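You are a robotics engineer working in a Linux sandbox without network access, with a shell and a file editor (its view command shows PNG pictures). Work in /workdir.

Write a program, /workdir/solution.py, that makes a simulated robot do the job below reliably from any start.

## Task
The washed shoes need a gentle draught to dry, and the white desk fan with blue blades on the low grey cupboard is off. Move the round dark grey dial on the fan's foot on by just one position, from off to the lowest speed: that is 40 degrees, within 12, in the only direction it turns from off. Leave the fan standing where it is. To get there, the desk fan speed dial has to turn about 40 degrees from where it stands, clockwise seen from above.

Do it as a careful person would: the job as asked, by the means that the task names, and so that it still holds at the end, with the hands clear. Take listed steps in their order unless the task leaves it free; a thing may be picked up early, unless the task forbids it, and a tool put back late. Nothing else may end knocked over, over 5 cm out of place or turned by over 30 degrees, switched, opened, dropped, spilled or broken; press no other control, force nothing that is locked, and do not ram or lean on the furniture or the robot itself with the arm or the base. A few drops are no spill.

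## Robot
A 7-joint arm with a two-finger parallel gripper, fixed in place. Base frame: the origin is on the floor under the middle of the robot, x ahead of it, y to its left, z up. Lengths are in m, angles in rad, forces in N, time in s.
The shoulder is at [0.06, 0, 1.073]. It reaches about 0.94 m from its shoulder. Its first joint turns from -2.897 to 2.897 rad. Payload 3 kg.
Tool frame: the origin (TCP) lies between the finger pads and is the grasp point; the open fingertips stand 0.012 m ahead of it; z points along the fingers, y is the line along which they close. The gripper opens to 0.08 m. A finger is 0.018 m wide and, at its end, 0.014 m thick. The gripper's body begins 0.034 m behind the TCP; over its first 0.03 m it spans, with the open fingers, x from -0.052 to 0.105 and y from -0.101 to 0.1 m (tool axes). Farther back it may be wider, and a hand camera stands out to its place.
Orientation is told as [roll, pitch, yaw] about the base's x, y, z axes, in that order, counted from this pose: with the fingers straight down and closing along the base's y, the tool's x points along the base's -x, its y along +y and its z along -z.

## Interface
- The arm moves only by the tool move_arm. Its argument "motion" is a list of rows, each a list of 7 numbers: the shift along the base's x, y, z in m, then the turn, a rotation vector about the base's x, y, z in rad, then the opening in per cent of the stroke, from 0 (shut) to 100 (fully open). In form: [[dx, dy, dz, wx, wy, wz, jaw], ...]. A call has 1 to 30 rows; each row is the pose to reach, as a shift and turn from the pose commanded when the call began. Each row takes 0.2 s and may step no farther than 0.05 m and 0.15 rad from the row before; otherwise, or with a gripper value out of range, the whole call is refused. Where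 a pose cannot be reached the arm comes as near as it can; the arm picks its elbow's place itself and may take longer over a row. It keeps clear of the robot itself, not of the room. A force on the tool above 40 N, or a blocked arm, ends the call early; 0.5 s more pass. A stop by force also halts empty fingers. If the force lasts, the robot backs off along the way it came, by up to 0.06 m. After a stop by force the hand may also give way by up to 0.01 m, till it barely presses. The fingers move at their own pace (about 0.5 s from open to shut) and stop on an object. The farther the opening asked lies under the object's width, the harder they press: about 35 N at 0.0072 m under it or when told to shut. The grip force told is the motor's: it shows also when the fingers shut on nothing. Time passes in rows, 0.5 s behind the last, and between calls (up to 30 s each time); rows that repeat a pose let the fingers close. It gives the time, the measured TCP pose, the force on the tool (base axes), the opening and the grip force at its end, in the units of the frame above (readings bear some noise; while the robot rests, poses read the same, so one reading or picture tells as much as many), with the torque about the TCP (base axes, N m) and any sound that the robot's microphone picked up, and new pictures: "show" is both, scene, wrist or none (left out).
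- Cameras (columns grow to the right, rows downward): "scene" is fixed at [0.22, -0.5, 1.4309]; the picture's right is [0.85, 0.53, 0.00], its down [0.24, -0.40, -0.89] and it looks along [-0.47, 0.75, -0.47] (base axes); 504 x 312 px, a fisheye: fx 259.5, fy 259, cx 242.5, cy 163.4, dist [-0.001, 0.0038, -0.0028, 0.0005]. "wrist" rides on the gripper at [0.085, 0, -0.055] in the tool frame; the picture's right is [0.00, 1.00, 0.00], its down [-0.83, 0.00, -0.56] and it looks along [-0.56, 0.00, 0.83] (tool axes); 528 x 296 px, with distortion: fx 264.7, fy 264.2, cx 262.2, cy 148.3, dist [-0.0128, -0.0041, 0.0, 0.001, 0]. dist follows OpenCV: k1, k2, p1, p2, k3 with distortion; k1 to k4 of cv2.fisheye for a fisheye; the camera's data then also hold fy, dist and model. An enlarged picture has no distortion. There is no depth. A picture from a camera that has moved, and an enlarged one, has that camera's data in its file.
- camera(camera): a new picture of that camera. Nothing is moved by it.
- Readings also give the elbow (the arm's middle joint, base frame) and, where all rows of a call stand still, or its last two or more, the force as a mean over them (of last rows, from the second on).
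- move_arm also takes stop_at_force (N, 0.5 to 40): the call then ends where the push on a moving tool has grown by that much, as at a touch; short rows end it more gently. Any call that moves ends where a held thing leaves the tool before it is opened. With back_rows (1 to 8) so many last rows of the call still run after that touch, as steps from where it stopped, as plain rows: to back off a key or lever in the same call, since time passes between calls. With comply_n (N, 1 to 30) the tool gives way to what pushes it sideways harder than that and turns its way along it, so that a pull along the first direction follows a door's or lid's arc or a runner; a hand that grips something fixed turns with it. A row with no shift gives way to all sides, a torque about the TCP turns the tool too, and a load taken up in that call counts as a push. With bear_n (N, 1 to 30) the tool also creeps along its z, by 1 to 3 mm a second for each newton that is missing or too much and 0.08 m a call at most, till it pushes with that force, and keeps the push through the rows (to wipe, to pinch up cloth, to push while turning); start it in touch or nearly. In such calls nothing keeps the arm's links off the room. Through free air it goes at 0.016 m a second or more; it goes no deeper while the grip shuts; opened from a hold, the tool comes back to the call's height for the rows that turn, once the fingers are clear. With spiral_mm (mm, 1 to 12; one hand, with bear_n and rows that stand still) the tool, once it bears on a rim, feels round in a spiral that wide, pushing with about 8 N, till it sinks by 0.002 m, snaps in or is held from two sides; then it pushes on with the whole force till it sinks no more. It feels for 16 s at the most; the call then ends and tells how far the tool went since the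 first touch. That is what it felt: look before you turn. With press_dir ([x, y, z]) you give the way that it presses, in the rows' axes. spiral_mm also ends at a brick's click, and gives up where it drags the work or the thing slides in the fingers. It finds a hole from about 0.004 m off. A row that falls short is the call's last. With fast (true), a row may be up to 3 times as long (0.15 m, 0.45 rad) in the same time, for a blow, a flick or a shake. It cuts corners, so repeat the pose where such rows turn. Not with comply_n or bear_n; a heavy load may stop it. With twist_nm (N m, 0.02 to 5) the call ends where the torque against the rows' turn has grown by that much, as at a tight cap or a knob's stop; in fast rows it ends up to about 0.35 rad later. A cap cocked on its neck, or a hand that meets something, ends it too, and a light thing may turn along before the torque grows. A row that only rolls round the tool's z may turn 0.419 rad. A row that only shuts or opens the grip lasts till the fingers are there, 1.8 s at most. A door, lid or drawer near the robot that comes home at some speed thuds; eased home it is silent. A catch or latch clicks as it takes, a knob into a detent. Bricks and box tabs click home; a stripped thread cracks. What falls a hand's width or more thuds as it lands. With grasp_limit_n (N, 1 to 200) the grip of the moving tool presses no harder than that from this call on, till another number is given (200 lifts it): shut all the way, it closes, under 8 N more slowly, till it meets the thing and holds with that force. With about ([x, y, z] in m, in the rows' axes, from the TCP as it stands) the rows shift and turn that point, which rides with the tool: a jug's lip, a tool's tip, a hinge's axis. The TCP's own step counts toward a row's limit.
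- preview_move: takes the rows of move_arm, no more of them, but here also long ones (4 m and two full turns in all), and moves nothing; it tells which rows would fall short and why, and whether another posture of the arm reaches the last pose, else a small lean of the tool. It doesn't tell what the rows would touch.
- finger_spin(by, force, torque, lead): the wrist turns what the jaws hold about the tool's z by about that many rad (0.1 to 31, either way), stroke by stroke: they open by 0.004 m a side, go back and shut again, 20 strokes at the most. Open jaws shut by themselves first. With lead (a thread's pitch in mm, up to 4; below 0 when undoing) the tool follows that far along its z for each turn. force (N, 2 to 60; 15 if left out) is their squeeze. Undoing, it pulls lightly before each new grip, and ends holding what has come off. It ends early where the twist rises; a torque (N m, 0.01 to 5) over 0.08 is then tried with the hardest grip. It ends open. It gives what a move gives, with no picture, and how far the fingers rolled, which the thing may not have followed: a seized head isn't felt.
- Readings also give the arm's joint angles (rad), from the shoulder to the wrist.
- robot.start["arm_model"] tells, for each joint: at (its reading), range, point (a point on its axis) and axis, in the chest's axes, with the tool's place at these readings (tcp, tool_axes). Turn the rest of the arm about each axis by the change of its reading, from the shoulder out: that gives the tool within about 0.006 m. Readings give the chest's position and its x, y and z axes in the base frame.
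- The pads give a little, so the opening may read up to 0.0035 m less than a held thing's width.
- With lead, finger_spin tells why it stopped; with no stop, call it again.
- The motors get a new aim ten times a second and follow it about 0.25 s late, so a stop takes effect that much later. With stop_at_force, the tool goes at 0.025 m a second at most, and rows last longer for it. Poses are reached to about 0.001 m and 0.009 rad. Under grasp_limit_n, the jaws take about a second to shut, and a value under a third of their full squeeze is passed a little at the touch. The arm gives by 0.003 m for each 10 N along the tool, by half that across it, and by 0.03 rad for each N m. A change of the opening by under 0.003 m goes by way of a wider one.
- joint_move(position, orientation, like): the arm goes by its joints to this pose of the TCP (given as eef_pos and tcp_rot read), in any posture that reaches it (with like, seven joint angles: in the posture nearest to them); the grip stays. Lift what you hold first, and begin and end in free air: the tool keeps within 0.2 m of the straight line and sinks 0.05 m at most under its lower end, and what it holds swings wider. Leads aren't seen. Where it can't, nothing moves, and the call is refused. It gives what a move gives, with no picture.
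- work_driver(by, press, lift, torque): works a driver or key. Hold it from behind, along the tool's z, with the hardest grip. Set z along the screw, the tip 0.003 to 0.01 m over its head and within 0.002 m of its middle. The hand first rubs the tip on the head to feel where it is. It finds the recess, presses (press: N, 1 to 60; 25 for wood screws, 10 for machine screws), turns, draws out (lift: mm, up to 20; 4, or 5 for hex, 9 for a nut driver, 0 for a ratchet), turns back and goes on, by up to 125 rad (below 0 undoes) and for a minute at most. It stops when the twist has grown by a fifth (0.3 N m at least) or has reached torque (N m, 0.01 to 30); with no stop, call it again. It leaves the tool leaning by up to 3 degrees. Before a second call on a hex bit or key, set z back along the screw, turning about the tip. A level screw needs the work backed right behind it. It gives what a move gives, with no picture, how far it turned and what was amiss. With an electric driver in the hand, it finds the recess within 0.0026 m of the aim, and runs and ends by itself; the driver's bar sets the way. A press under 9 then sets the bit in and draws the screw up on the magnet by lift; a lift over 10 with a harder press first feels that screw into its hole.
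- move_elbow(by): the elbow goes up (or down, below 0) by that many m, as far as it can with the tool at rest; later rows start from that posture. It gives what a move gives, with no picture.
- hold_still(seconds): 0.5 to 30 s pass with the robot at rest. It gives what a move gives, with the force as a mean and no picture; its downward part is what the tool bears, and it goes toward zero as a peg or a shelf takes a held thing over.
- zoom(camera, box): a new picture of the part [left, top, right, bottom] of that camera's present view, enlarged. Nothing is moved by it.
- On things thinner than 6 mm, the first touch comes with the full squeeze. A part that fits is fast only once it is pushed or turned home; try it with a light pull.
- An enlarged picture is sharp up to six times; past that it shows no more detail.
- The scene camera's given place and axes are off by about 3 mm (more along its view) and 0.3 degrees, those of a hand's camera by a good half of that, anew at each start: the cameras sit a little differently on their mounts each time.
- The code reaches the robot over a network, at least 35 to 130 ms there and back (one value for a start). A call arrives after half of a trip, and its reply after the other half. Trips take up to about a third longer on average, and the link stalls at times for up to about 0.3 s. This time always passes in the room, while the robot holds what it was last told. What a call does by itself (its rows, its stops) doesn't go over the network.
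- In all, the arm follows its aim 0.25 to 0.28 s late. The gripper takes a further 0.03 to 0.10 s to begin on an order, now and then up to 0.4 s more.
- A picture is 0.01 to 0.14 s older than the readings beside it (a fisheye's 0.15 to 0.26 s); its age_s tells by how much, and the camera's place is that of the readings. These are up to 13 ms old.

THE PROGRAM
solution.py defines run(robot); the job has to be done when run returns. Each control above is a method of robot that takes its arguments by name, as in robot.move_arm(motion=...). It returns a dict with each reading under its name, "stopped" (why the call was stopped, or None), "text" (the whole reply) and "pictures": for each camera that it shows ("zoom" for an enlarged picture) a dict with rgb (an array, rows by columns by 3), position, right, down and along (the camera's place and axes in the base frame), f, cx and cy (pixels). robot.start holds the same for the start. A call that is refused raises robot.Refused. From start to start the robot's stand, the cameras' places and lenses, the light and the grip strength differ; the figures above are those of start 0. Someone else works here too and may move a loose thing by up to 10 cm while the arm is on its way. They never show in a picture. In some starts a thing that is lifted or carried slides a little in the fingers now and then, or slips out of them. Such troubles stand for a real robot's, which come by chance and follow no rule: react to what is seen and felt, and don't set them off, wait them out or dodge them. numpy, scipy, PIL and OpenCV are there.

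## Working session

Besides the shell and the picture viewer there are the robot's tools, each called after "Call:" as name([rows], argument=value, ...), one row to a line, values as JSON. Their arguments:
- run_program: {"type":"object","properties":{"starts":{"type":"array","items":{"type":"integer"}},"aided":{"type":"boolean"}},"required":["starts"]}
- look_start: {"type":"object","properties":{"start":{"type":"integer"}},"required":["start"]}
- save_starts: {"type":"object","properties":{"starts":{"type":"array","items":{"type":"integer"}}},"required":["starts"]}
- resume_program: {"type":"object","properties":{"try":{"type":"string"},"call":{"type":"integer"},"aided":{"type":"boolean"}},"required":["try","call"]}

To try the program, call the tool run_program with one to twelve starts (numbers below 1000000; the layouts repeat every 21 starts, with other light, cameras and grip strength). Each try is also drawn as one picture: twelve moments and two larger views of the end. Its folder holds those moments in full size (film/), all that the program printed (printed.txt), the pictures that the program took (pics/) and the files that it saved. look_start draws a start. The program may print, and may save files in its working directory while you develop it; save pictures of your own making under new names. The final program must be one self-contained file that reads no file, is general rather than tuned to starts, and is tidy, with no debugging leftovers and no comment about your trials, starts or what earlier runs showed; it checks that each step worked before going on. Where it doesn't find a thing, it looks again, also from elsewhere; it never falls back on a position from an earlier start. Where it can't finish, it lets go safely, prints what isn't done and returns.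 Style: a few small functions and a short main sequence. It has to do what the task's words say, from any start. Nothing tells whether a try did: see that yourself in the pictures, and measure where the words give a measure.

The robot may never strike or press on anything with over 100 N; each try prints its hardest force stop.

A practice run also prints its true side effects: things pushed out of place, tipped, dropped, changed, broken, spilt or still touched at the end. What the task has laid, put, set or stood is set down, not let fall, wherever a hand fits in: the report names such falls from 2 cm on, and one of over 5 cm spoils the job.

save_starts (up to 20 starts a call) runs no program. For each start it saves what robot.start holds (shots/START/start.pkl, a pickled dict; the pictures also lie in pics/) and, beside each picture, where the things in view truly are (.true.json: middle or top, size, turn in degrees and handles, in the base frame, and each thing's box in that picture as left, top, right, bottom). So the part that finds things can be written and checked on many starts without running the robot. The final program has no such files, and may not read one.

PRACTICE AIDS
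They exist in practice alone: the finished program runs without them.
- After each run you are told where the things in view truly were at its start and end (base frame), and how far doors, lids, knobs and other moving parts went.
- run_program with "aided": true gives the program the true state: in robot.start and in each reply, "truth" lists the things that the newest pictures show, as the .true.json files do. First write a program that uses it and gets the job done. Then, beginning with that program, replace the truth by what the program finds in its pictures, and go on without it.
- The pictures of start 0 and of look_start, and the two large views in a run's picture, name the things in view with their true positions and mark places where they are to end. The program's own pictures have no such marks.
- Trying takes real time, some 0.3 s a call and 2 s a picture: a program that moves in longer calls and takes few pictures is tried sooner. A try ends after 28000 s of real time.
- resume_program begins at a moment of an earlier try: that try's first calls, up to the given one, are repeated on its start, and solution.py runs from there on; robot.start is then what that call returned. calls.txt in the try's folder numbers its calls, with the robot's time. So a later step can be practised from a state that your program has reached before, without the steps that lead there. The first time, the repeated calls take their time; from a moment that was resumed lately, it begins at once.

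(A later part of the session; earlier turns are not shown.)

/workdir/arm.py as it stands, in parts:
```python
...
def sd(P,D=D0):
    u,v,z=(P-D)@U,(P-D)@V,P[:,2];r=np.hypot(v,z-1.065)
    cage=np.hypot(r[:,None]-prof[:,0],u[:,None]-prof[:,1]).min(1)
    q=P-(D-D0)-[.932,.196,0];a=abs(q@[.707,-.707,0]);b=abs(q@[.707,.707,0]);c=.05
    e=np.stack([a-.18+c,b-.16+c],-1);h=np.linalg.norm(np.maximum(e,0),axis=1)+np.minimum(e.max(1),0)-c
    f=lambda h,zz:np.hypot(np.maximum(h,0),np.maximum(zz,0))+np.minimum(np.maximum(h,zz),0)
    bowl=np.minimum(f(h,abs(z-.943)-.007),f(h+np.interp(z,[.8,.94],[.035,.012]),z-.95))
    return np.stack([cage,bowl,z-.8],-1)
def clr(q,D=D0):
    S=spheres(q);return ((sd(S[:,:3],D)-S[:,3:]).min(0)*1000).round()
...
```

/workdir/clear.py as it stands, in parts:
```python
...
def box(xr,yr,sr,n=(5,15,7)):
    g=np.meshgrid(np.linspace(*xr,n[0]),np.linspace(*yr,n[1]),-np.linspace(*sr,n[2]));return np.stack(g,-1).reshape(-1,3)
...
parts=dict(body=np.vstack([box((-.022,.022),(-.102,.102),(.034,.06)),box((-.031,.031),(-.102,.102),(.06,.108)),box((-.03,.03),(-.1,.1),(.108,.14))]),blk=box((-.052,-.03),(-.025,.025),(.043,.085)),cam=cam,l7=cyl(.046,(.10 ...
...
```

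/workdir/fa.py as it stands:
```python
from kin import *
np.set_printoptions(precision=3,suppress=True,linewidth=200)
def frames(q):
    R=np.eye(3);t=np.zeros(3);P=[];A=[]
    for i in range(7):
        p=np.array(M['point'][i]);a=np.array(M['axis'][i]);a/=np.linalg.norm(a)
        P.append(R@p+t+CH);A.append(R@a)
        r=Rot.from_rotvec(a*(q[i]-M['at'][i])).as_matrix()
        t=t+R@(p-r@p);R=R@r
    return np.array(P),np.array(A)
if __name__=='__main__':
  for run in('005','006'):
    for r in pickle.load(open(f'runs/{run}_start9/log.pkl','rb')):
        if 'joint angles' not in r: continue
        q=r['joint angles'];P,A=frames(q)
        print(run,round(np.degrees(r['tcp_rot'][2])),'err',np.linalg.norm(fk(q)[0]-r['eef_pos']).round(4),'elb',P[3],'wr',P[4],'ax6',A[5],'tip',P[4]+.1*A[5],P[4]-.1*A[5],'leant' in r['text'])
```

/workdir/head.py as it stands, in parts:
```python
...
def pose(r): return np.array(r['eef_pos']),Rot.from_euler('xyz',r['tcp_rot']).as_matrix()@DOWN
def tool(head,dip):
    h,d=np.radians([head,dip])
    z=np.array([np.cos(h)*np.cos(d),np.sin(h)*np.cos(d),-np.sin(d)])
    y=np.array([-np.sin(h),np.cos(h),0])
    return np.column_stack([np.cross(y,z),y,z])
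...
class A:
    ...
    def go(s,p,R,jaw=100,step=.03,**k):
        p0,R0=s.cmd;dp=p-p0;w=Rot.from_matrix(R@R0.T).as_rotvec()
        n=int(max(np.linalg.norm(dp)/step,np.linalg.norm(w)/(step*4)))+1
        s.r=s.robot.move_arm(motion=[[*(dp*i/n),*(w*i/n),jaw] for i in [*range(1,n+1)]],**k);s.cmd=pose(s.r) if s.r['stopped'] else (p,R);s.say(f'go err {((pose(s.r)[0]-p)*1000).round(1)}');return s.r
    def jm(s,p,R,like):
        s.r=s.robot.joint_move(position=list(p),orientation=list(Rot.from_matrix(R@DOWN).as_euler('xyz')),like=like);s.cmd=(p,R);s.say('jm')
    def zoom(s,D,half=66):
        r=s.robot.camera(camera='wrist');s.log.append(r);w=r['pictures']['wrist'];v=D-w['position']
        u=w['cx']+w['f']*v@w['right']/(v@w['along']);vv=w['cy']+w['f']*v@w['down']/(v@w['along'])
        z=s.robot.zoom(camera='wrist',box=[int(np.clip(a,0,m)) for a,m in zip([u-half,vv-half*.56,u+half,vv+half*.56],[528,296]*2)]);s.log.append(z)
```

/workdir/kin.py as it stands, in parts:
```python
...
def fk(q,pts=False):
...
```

```bash
cd /workdir; cat > sim.py <<'E'
from arm import *
from clear import box
np.set_printoptions(precision=2)
hv=lambda h:np.array([np.cos(np.radians(h)),np.sin(np.radians(h)),0]);Z=np.array([0,0,1.])
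HAND=np.vstack([box((-.022,.022),(-.102,.102),(.034,.06)),box((-.031,.031),(-.102,.102),(.06,.108)),box((-.03,.03),(-.1,.1),(.108,.13)),parts['blk'],parts['cam'],box((-.009,.009),(-.054,.054),(-.012,.034),(2,3,3))])
def track(q,p,R,D):
    p0,R0=fk(q);w=Rot.from_matrix(R@R0.T).as_rotvec();n=15;c=np.full(6,999.)
    for k in range(1,n+1):
        pt=p0+(p-p0)*k/n;Rt=Rot.from_rotvec(w*k/n).as_matrix()@R0
        for it in range(3):
            a,b=fk(q);P,A=frames(q);J=np.vstack([np.cross(A,a-P).T,A.T])
            q=q+np.linalg.pinv(J)@np.r_[pt-a,Rot.from_matrix(Rt@b.T).as_rotvec()]
        c=np.minimum(c,np.r_[clr(q,D),(sd(HAND@Rt.T+pt,D).min(0)*1000).round()])
    return q,c
def ik5(p,R,q5):
    def f(q):
        a,b=fk(q);return np.r_[a-p,0.3*Rot.from_matrix(b@R.T).as_rotvec(),.1*(q[4]-q5)]
    return least_squares(f,[-.2,.5,.6,2,q5,.6,-.7]).x
P=lambda D,h,dip,b,u:(D-b*hv(h)+u*Z,tool(h,dip))
if __name__=='__main__':
  q=np.array([-0.054, 0.094, 0.496, 2.126, 0.162, 0.726, -0.723])
  for w in[(75,55,.1,.08),(75,42,.05,.03),(75,42,.003,.0175),(97,42,.003,.0175),(57,42,.003,.0175)]:
    q,c=track(q,*P(D0,*w),D0);print(w,q,c)
  for D in(D0,np.array([.657,.333,.836]),np.array([.693,.369,.836])):
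   for q5 in(-.2,-.4):
    q=ik5(*P(D,60,75,.2,.2),q5);print('start',D,q)
    for w in[(90,72,.16,.17),(68,60,.11,.09),(68,42,.05,.03),(68,42,.003,.0175),(96,42,.003,.0175),(56,42,.003,.0175),(68,42,.003,.0175),(68,42,.05,.03),(68,60,.11,.09),(60,75,.2,.2)]:
        q,c=track(q,*P(D,*w),D);print('  ',w,q,c)
E
python3 sim.py; grep -o 'q \[[^]]*\]' runs/006_start9/printed.txt | sed -n '2,4p;6p;14p'
```

```text
(75, 55, 0.1, 0.08) [-0.13  0.62  0.66  1.92  0.35  0.35 -1.25] [ 65.  59. 174.  44.  -3. 100.]
(75, 42, 0.05, 0.03) [-0.22  0.95  0.86  1.82  0.4   0.14 -1.48] [ 37.  36. 105.  34.  -7.  26.]
(75, 42, 0.003, 0.0175) [-0.07  1.01  0.79  1.66  0.39  0.16 -1.42] [-5. 37. 92. 12. -3. 13.]
(97, 42, 0.003, 0.0175) [-0.09  1.09  0.8   1.46  0.25  0.59 -1.6 ] [-4.  9. 92. 12. 14. 13.]
(57, 42, 0.003, 0.0175) [ 0.05  0.97  0.72  1.71  0.52 -0.15 -1.25] [-16.  12.  92.   4.  14.  13.]
start [0.69 0.44 0.84] [-0.83  0.29  1.31  2.12 -0.2   0.73 -0.47]
   (90, 72, 0.16, 0.17) [-0.51  0.76  1.09  1.66 -0.44  0.98 -0.94] [119. 133. 282.  82.  42. 192.]
   (68, 60, 0.11, 0.09) [-0.42  0.73  0.94  1.97 -0.48  0.36 -0.5 ] [ 73.  86. 191.  38.   6. 111.]
   (68, 42, 0.05, 0.03) [-0.32  1.06  0.89  1.85 -0.55  0.   -0.59] [62. 57. 94. 29.  1. 26.]
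   (68, 42, 0.003, 0.0175) [-0.18  1.14  0.85  1.68 -0.53  0.04 -0.59] [27. 57. 81.  9.  8. 13.]
   (96, 42, 0.003, 0.0175) [-0.32  1.41  1.17  1.46 -0.54  0.62 -1.15] [29. 10. 82. 10. 14. 13.]
   (56, 42, 0.003, 0.0175) [ 0.04  0.98  0.57  1.73 -0.42 -0.16 -0.32] [19. 13. 76.  4. 14. 13.]
   (68, 42, 0.003, 0.0175) [-0.19  1.15  0.85  1.68 -0.57  0.04 -0.56] [19. 63. 76.  4. 27. 13.]
   (68, 42, 0.05, 0.03) [-0.33  1.07  0.89  1.85 -0.59  0.01 -0.56] [30. 57. 81. 11.  6. 14.]
   (68, 60, 0.11, 0.09) [-0.44  0.75  0.95  1.97 -0.51  0.37 -0.47] [ 62.  57. 101.  29.   1.  32.]
   (60, 75, 0.2, 0.2) [-0.85  0.32  1.34  2.12 -0.25  0.73 -0.44] [ 75.  93. 199.  40.  10. 118.]
start [0.69 0.44 0.84] [-0.9   0.43  1.41  2.11 -0.4   0.77 -0.34]
   (90, 72, 0.16, 0.17) [-0.56  0.84  1.18  1.65 -0.56  1.01 -0.88] [119. 133. 282.  82.  42. 192.]
   (68, 60, 0.11, 0.09) [-0.49  0.81  1.01  1.96 -0.65  0.4  -0.39] [ 73.  86. 191.  38.   6. 111.]
   (68, 42, 0.05, 0.03) [-0.35  1.1   0.91  1.83 -0.74  0.03 -0.45] [62. 57. 91. 29.  1. 26.]
   (68, 42, 0.003, 0.0175) [-0.21  1.18  0.88  1.66 -0.71  0.07 -0.45] [27. 57. 78.  9.  8. 13.]
   (96, 42, 0.003, 0.0175) [-0.34  1.48  1.23  1.45 -0.65  0.66 -1.1 ] [29. 10. 79. 10. 14. 13.]
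   (56, 42, 0.003, 0.0175) [ 0.03  0.99  0.55  1.7  -0.64 -0.16 -0.11] [19. 13. 74.  4. 14. 13.]
   (68, 42, 0.003, 0.0175) [-0.22  1.19  0.89  1.65 -0.76  0.08 -0.42] [19. 63. 74.  4. 27. 13.]
   (68, 42, 0.05, 0.03) [-0.36  1.11  0.91  1.82 -0.78  0.04 -0.42] [30. 57. 78. 11.  6. 14.]
   (68, 60, 0.11, 0.09) [-0.5   0.82  1.03  1.95 -0.69  0.41 -0.36] [62. 57. 98. 29.  1. 32.]
   (60, 75, 0.2, 0.2) [-0.91  0.46  1.43  2.11 -0.44  0.78 -0.31] [ 75.  93. 199.  40.  10. 118.]
start [0.66 0.33 0.84] [-1.64  0.33  1.93  2.36 -0.2   0.72 -0.62]
   (90, 72, 0.16, 0.17) [-0.85  0.58  1.19  1.94 -0.29  0.9  -1.14] [119. 133. 282.  82.  42. 192.]
   (68, 60, 0.11, 0.09) [-0.76  0.58  1.08  2.26 -0.24  0.29 -0.8 ] [ 73.  86. 191.  38.   6. 111.]
   (68, 42, 0.05, 0.03) [-0.64  0.97  0.99  2.17 -0.31 -0.05 -0.93] [ 62.  57. 105.  29.   1.  26.]
   (68, 42, 0.003, 0.0175) [-0.47  1.01  0.93  2.05 -0.29 -0.05 -0.91] [27. 57. 92.  9.  8. 13.]
   (96, 42, 0.003, 0.0175) [-0.61  1.25  1.13  1.83 -0.38  0.53 -1.3 ] [29. 10. 92. 10. 14. 13.]
   (56, 42, 0.003, 0.0175) [-0.31  0.9   0.79  2.09 -0.16 -0.27 -0.74] [19. 13. 86.  4. 14. 13.]
   (68, 42, 0.003, 0.0175) [-0.48  1.02  0.93  2.04 -0.31 -0.05 -0.88] [19. 63. 87.  4. 27. 13.]
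   (68, 42, 0.05, 0.03) [-0.64  0.98  0.99  2.17 -0.34 -0.05 -0.91] [30. 57. 93. 11.  6. 14.]
   (68, 60, 0.11, 0.09) [-0.77  0.59  1.09  2.26 -0.27  0.29 -0.78] [ 62.  57. 111.  29.   1.  32.]
   (60, 75, 0.2, 0.2) [-1.63  0.34  1.93  2.36 -0.21  0.72 -0.62] [ 75.  93. 199.  40.  10. 118.]
start [0.66 0.33 0.84] [-1.52  0.47  1.83  2.35 -0.4   0.76 -0.48]
   (90, 72, 0.16, 0.17) [-0.92  0.72  1.31  1.92 -0.48  0.95 -1.02] [119. 133. 282.  82.  42. 192.]
   (68, 60, 0.11, 0.09) [-0.84  0.69  1.14  2.24 -0.52  0.33 -0.6 ] [ 73.  86. 191.  38.   6. 111.]
   (68, 42, 0.05, 0.03) [-0.66  1.01  0.98  2.15 -0.6  -0.03 -0.69] [62. 57. 97. 29.  1. 26.]
   (68, 42, 0.003, 0.0175) [-0.5   1.05  0.92  2.02 -0.57 -0.03 -0.67] [27. 57. 84.  9.  8. 13.]
   (96, 42, 0.003, 0.0175) [-0.66  1.36  1.19  1.81 -0.59  0.58 -1.17] [29. 10. 85. 10. 14. 13.]
   (56, 42, 0.003, 0.0175) [-0.27  0.88  0.7   2.07 -0.44 -0.27 -0.46] [19. 13. 78.  4. 14. 13.]
   (68, 42, 0.003, 0.0175) [-0.5   1.06  0.92  2.01 -0.62 -0.03 -0.63] [19. 63. 78.  4. 27. 13.]
   (68, 42, 0.05, 0.03) [-0.66  1.02  0.98  2.14 -0.65 -0.02 -0.66] [30. 57. 83. 11.  6. 14.]
   (68, 60, 0.11, 0.09) [-0.85  0.7   1.15  2.24 -0.56  0.34 -0.57] [ 62.  57. 104.  29.   1.  32.]
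   (60, 75, 0.2, 0.2) [-1.51  0.49  1.82  2.34 -0.43  0.77 -0.46] [ 75.  93. 199.  40.  10. 118.]
start [0.69 0.37 0.84] [-1.19  0.3   1.55  2.21 -0.2   0.73 -0.58]
   (90, 72, 0.16, 0.17) [-0.69  0.73  1.15  1.75 -0.44  0.98 -1.03] [119. 133. 282.  82.  42. 192.]
   (68, 60, 0.11, 0.09) [-0.63  0.71  1.02  2.08 -0.45  0.36 -0.62] [ 73.  86. 191.  38.   6. 111.]
   (68, 42, 0.05, 0.03) [-0.52  1.06  0.96  1.98 -0.52  0.03 -0.73] [62. 57. 98. 29.  1. 26.]
   (68, 42, 0.003, 0.0175) [-0.37  1.11  0.91  1.83 -0.5   0.04 -0.71] [27. 57. 85.  9.  8. 13.]
   (96, 42, 0.003, 0.0175) [-0.49  1.38  1.17  1.6  -0.52  0.63 -1.22] [29. 10. 86. 10. 14. 13.]
   (56, 42, 0.003, 0.0175) [-0.18  0.95  0.68  1.89 -0.39 -0.19 -0.48] [19. 13. 79.  4. 14. 13.]
   (68, 42, 0.003, 0.0175) [-0.38  1.12  0.91  1.83 -0.53  0.04 -0.68] [19. 63. 79.  4. 27. 13.]
   (68, 42, 0.05, 0.03) [-0.53  1.07  0.96  1.98 -0.55  0.03 -0.7 ] [30. 57. 85. 11.  6. 14.]
   (68, 60, 0.11, 0.09) [-0.64  0.73  1.04  2.08 -0.48  0.37 -0.6 ] [ 62.  57. 105.  29.   1.  32.]
   (60, 75, 0.2, 0.2) [-1.19  0.34  1.56  2.21 -0.25  0.74 -0.55] [ 75.  93. 199.  40.  10. 118.]
start [0.69 0.37 0.84] [-1.19  0.44  1.57  2.2  -0.4   0.77 -0.45]
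   (90, 72, 0.16, 0.17) [-0.73  0.82  1.23  1.74 -0.55  1.02 -0.97] [119. 133. 282.  82.  42. 192.]
   (68, 60, 0.11, 0.09) [-0.69  0.79  1.08  2.06 -0.61  0.4  -0.51] [ 73.  86. 191.  38.   6. 111.]
   (68, 42, 0.05, 0.03) [-0.55  1.1   0.97  1.96 -0.7   0.05 -0.59] [62. 57. 94. 29.  1. 26.]
   (68, 42, 0.003, 0.0175) [-0.4   1.15  0.93  1.81 -0.68  0.06 -0.57] [27. 57. 81.  9.  8. 13.]
   (96, 42, 0.003, 0.0175) [-0.52  1.44  1.22  1.59 -0.63  0.67 -1.16] [29. 10. 82. 10. 14. 13.]
   (56, 42, 0.003, 0.0175) [-0.17  0.96  0.65  1.86 -0.59 -0.18 -0.29] [19. 13. 76.  4. 14. 13.]
   (68, 42, 0.003, 0.0175) [-0.41  1.16  0.93  1.81 -0.72  0.07 -0.54] [19. 63. 76.  4. 27. 13.]
   (68, 42, 0.05, 0.03) [-0.55  1.11  0.98  1.95 -0.74  0.06 -0.56] [30. 57. 81. 11.  6. 14.]
   (68, 60, 0.11, 0.09) [-0.7   0.8   1.1   2.06 -0.65  0.41 -0.48] [ 62.  57. 101.  29.   1.  32.]
   (60, 75, 0.2, 0.2) [-1.19  0.48  1.58  2.2  -0.44  0.78 -0.42] [ 75.  93. 199.  40.  10. 118.]
q [-0.131, 0.614, 0.661, 1.923, 0.353, 0.347, -1.255]
q [-0.22, 0.946, 0.864, 1.819, 0.41, 0.138, -1.485]
q [-0.066, 1.014, 0.789, 1.662, 0.384, 0.154, -1.419]
q [-0.094, 1.096, 0.803, 1.461, 0.23, 0.592, -1.588]
q [0.047, 0.97, 0.728, 1.721, 0.49, -0.143, -1.222]
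```

```bash
cd /workdir; cat > scan.py <<'E'
from sim import *
PARTS=dict(body=np.vstack([box((-.02,.02),(-.102,.102),(.034,.05)),box((-.026,.026),(-.102,.102),(.06,.105)),box((-.031,.031),(-.03,.03),(.06,.105)),box((-.033,.033),(-.088,0),(.108,.145)),box((-.006,.006),(0,.1),(.108,.126))]),blk=parts['blk'],cam=parts['cam'])
def show(tag,p,R):
    q=ik5(p,R,-.5)
    print(tag,'arm',clr(q),*[f"{k} {(sd(v@R.T+p).min(0)*1000).round()}" for k,v in PARTS.items()])
if __name__=='__main__':
  for dip in(40,42,44):
    for h in(40,45,50,56,62,70,80,90,96,102,110): show((dip,h),*P(D0,h,dip,.003,.0175))
  for trav in(45,55,65):
   for h in(60,66,72):
    for dip,b,u in((42,.03,.022),(42,.06,.03),(52,.1,.07),(62,.15,.13)): show((trav,h,dip,b),D0-b*hv(trav)+u*Z,tool(h,dip))
E
python3 scan.py
```

```text
(40, 40) arm [  8. 106.  47.] body [14. 64. 60.] blk [  0. 137. 104.] cam [123. 184.  10.]
(40, 45) arm [ 13. 107.  56.] body [15. 59. 60.] blk [  1. 136. 104.] cam [125. 176.  10.]
(40, 50) arm [ 18. 103.  66.] body [19. 53. 60.] blk [  4. 132. 104.] cam [129. 165.  10.]
(40, 56) arm [23. 89. 68.] body [23. 47. 60.] blk [  6. 127. 104.] cam [132. 152.  10.]
(40, 62) arm [27. 75. 71.] body [27. 40. 60.] blk [  9. 123. 104.] cam [135. 139.  10.]
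(40, 70) arm [33. 55. 77.] body [32. 28. 60.] blk [ 12. 118. 104.] cam [139. 124.  10.]
(40, 80) arm [39. 31. 86.] body [36. 17. 60.] blk [ 16. 112. 104.] cam [143. 106.  10.]
(40, 90) arm [45. 11. 89.] body [40. 11. 60.] blk [ 19. 109. 104.] cam [146.  91.  10.]
(40, 96) arm [47.  3. 89.] body [42.  9. 60.] blk [ 21. 107. 104.] cam [148.  83.  10.]
(40, 102) arm [48. -3. 89.] body [43.  9. 60.] blk [ 22. 106. 104.] cam [149.  76.  10.]
(40, 110) arm [49. -8. 89.] body [44. 11. 60.] blk [ 23. 106. 104.] cam [150.  70.  10.]
(42, 40) arm [  4. 107.  56.] body [10. 64. 61.] blk [  0. 137. 105.] cam [120. 182.  13.]
(42, 45) arm [  9. 107.  64.] body [11. 59. 61.] blk [  0. 136. 105.] cam [123. 173.  13.]
(42, 50) arm [ 14. 103.  74.] body [15. 53. 61.] blk [  1. 132. 105.] cam [126. 164.  13.]
(42, 56) arm [19. 90. 75.] body [19. 47. 61.] blk [  4. 127. 105.] cam [130. 151.  13.]
(42, 62) arm [23. 77. 78.] body [24. 39. 61.] blk [  7. 123. 105.] cam [133. 138.  13.]
(42, 70) arm [29. 58. 83.] body [29. 27. 61.] blk [ 10. 119. 105.] cam [137. 123.  13.]
(42, 80) arm [36. 35. 92.] body [34. 16. 61.] blk [ 14. 114. 105.] cam [141. 105.  13.]
(42, 90) arm [41. 17. 92.] body [37. 11. 61.] blk [ 17. 111. 105.] cam [144.  90.  13.]
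(42, 96) arm [43. 10. 92.] body [40. 10. 61.] blk [ 19. 109. 105.] cam [146.  82.  13.]
(42, 102) arm [45.  4. 92.] body [41. 10. 61.] blk [ 20. 109. 105.] cam [147.  75.  13.]
(42, 110) arm [45. -3. 92.] body [42. 11. 61.] blk [ 21. 108. 105.] cam [148.  69.  13.]
(44, 40) arm [  1. 108.  65.] body [ 7. 63. 63.] blk [  0. 137. 105.] cam [117. 180.  17.]
(44, 45) arm [  5. 106.  72.] body [ 8. 59. 63.] blk [  0. 136. 105.] cam [120. 171.  17.]
(44, 50) arm [ 10. 104.  81.] body [12. 53. 63.] blk [  0. 132. 105.] cam [124. 162.  17.]
(44, 56) arm [15. 91. 83.] body [16. 47. 63.] blk [  1. 128. 105.] cam [127. 150.  17.]
(44, 62) arm [19. 78. 85.] body [21. 39. 63.] blk [  4. 124. 105.] cam [130. 138.  17.]
(44, 70) arm [25. 62. 90.] body [26. 27. 63.] blk [  7. 120. 105.] cam [135. 122.  17.]
(44, 80) arm [32. 40. 96.] body [31. 15. 63.] blk [ 11. 115. 105.] cam [139. 104.  17.]
(44, 90) arm [37. 24. 96.] body [35.  9. 63.] blk [ 15. 112. 105.] cam [142.  89.  17.]
(44, 96) arm [39. 16. 96.] body [37.  7. 63.] blk [ 16. 111. 105.] cam [144.  81.  17.]
(44, 102) arm [41. 11. 96.] body [39.  7. 63.] blk [ 18. 111. 105.] cam [145.  75.  17.]
(44, 110) arm [41.  1. 96.] body [40.  8. 63.] blk [ 19. 111. 105.] cam [146.  68.  17.]
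(45, 60, 42, 0.03) arm [37. 86. 81.] body [36. 43. 66.] blk [ 16. 125. 109.] cam [143. 146.  18.]
(45, 60, 42, 0.06) arm [55. 92. 89.] body [48. 41. 74.] blk [ 28. 125. 117.] cam [156. 149.  26.]
(45, 60, 52, 0.1) arm [ 55. 114. 160.] body [ 44.  48. 120.] blk [ 22. 135. 158.] cam [151. 141.  84.]
(45, 60, 62, 0.15) arm [ 75. 164. 233.] body [ 60.  72. 187.] blk [ 36. 156. 218.] cam [163. 168. 163.]
(45, 66, 42, 0.03) arm [40. 73. 85.] body [38. 33. 66.] blk [ 19. 122. 109.] cam [146. 133.  18.]
(45, 66, 42, 0.06) arm [58. 82. 93.] body [51. 36. 74.] blk [ 30. 122. 117.] cam [158. 139.  26.]
(45, 66, 52, 0.1) arm [ 57. 106. 160.] body [ 47.  42. 120.] blk [ 24. 134. 158.] cam [153. 131.  84.]
(45, 66, 62, 0.15) arm [ 76. 159. 233.] body [ 63.  69. 187.] blk [ 38. 157. 218.] cam [166. 158. 163.]
(45, 72, 42, 0.03) arm [44. 60. 89.] body [41. 24. 66.] blk [ 20. 119. 109.] cam [148. 121.  18.]
(45, 72, 42, 0.06) arm [60. 70. 97.] body [53. 27. 74.] blk [ 31. 119. 117.] cam [160. 127.  26.]
(45, 72, 52, 0.1) arm [ 60.  98. 160.] body [ 50.  37. 120.] blk [ 26. 132. 158.] cam [156. 120.  84.]
(45, 72, 62, 0.15) arm [ 77. 155. 233.] body [ 66.  67. 187.] blk [ 40. 158. 218.] cam [168. 147. 163.]
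(55, 60, 42, 0.03) arm [39. 81. 82.] body [37. 38. 66.] blk [ 18. 120. 109.] cam [145. 140.  18.]
(55, 60, 42, 0.06) arm [60. 82. 90.] body [51. 31. 74.] blk [ 31. 115. 117.] cam [159. 141.  26.]
(55, 60, 52, 0.1) arm [ 64.  98. 160.] body [ 51.  31. 120.] blk [ 30. 118. 158.] cam [157. 125.  84.]
(55, 60, 62, 0.15) arm [ 86. 146. 233.] body [ 67.  53. 187.] blk [ 47. 133. 218.] cam [173. 147. 163.]
(55, 66, 42, 0.03) arm [43. 68. 85.] body [40. 28. 66.] blk [ 20. 117. 109.] cam [147. 128.  18.]
(55, 66, 42, 0.06) arm [63. 72. 93.] body [54. 26. 74.] blk [ 33. 112. 117.] cam [161. 129.  26.]
(55, 66, 52, 0.1) arm [ 68.  90. 160.] body [ 55.  25. 120.] blk [ 32. 117. 158.] cam [160. 115.  84.]
(55, 66, 62, 0.15) arm [ 88. 141. 233.] body [ 72.  49. 187.] blk [ 48. 134. 218.] cam [176. 138. 163.]
(55, 72, 42, 0.03) arm [47. 55. 90.] body [43. 19. 66.] blk [ 22. 114. 109.] cam [150. 116.  18.]
(55, 72, 42, 0.06) arm [67. 61. 98.] body [57. 17. 74.] blk [ 35. 109. 117.] cam [164. 117.  26.]
(55, 72, 52, 0.1) arm [ 71.  83. 160.] body [ 58.  21. 120.] blk [ 34. 116. 158.] cam [163. 105.  84.]
(55, 72, 62, 0.15) arm [ 90. 137. 233.] body [ 75.  48. 187.] blk [ 50. 135. 218.] cam [179. 127. 163.]
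(65, 60, 42, 0.03) arm [41. 76. 82.] body [37. 33. 66.] blk [ 20. 115. 109.] cam [146. 135.  18.]
(65, 60, 42, 0.06) arm [64. 71. 90.] body [52. 21. 74.] blk [ 34. 105. 117.] cam [161. 131.  26.]
(65, 60, 52, 0.1) arm [ 73.  82. 160.] body [ 51.  14. 120.] blk [ 37. 101. 158.] cam [162. 109.  84.]
(65, 60, 62, 0.15) arm [ 98. 128. 233.] body [ 67.  39. 187.] blk [ 61. 111. 218.] cam [180. 125. 163.]
(65, 66, 42, 0.03) arm [46. 63. 85.] body [41. 23. 66.] blk [ 22. 112. 109.] cam [149. 123.  18.]
(65, 66, 42, 0.06) arm [68. 61. 94.] body [57. 17. 74.] blk [ 36. 101. 117.] cam [164. 119.  26.]
(65, 66, 52, 0.1) arm [ 77.  75. 160.] body [ 58.   8. 120.] blk [ 39. 101. 158.] cam [166.  98.  84.]
(65, 66, 62, 0.15) arm [101. 124. 233.] body [ 75.  37. 187.] blk [ 62. 112. 218.] cam [184. 116. 163.]
(65, 72, 42, 0.03) arm [50. 50. 90.] body [44. 14. 66.] blk [ 24. 109. 109.] cam [151. 111.  18.]
(65, 72, 42, 0.06) arm [72. 51. 98.] body [60.  6. 74.] blk [ 38.  98. 117.] cam [167. 106.  26.]
(65, 72, 52, 0.1) arm [ 80.  68. 160.] body [ 63.   5. 120.] blk [ 41. 100. 158.] cam [169.  88.  84.]
(65, 72, 62, 0.15) arm [103. 120. 233.] body [ 83.  37. 187.] blk [ 63. 113. 218.] cam [188. 105. 163.]
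```

```bash
cd /workdir; cat head.py - > solution.py <<'E'
def run(robot):
    a=A(robot);Z=np.array([0,0,1.]);data=[]
    st={}
    def look(tag,size=.045):
        r=robot.camera(camera='wrist');w=r['pictures']['wrist']
        t=[t for t in r.get('truth',[]) if 'dial' in t['name']]
        if t: st['t']=t[0]
        D=np.array(st['t']['pivot']);v=D+.012*Z-w['position'];z=None
        u=w['cx']+w['f']*v@w['right']/(v@w['along']);vv=w['cy']+w['f']*v@w['down']/(v@w['along'])
        half=max(25,w['f']*size/(v@w['along']))
        if 10<u<518 and 10<vv<286:
            z=robot.zoom(camera='wrist',box=[int(np.clip(x,0,m)) for x,m in zip([u-half,vv-half,u+half,vv+half],[528,296]*2)])['pictures']['zoom']
        data.append(dict(tag=tag,wrist=w,zoom=z,truth=st['t']));print('   ',tag,D,st['t']['now'])
        return D
    st['t']=[t for t in robot.start['truth'] if 'dial' in t['name']][0]
    S=np.array([.06,0,1.073]);p=pose(robot.start)[0]-S;b0=np.degrees(np.arctan2(p[1],p[0]))
    for b in (b0,b0+(30 if b0<30 else -30)):
        a.go(S+.4*hv(b)+.15*Z,tool(b,78));D=look('survey')
    a.jm(D-.2*hv(55)+.2*Z,tool(55,76),[-.8,.4,1.3,2.1,-.35,.75,-.35]);D=look('side')
    a.go(D-.16*hv(90)+.18*Z,tool(90,74));D=look('front')
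    a.go(D-.15*hv(52)+.13*Z,tool(62,68),70);D=look('near')
    a.go(D-.06*hv(52)+.03*Z,tool(62,42),70);D=look('low',.03)
    g=lambda h:(D-.003*hv(h)+.0175*Z,tool(h,42))
    a.go(*g(62),70,stop_at_force=5)
    a.go(*g(99),70,stop_at_force=5)
    a.go(*g(99),0,grasp_limit_n=20)
    a.go(*g(59),0,step=.015)
    a.go(*g(59),70);look('open',.02)
    a.go(D-.06*hv(52)+.03*Z,tool(62,42),70,stop_at_force=5)
    a.go(D-.15*hv(52)+.13*Z,tool(62,68),70);look('near2')
    a.go(D-.16*hv(90)+.18*Z,tool(90,74));look('front2')
    a.go(D-.2*hv(55)+.2*Z,tool(55,76));look('side2')
    pickle.dump(data,open('data.pkl','wb'))
E
```

```text
(no output)
```

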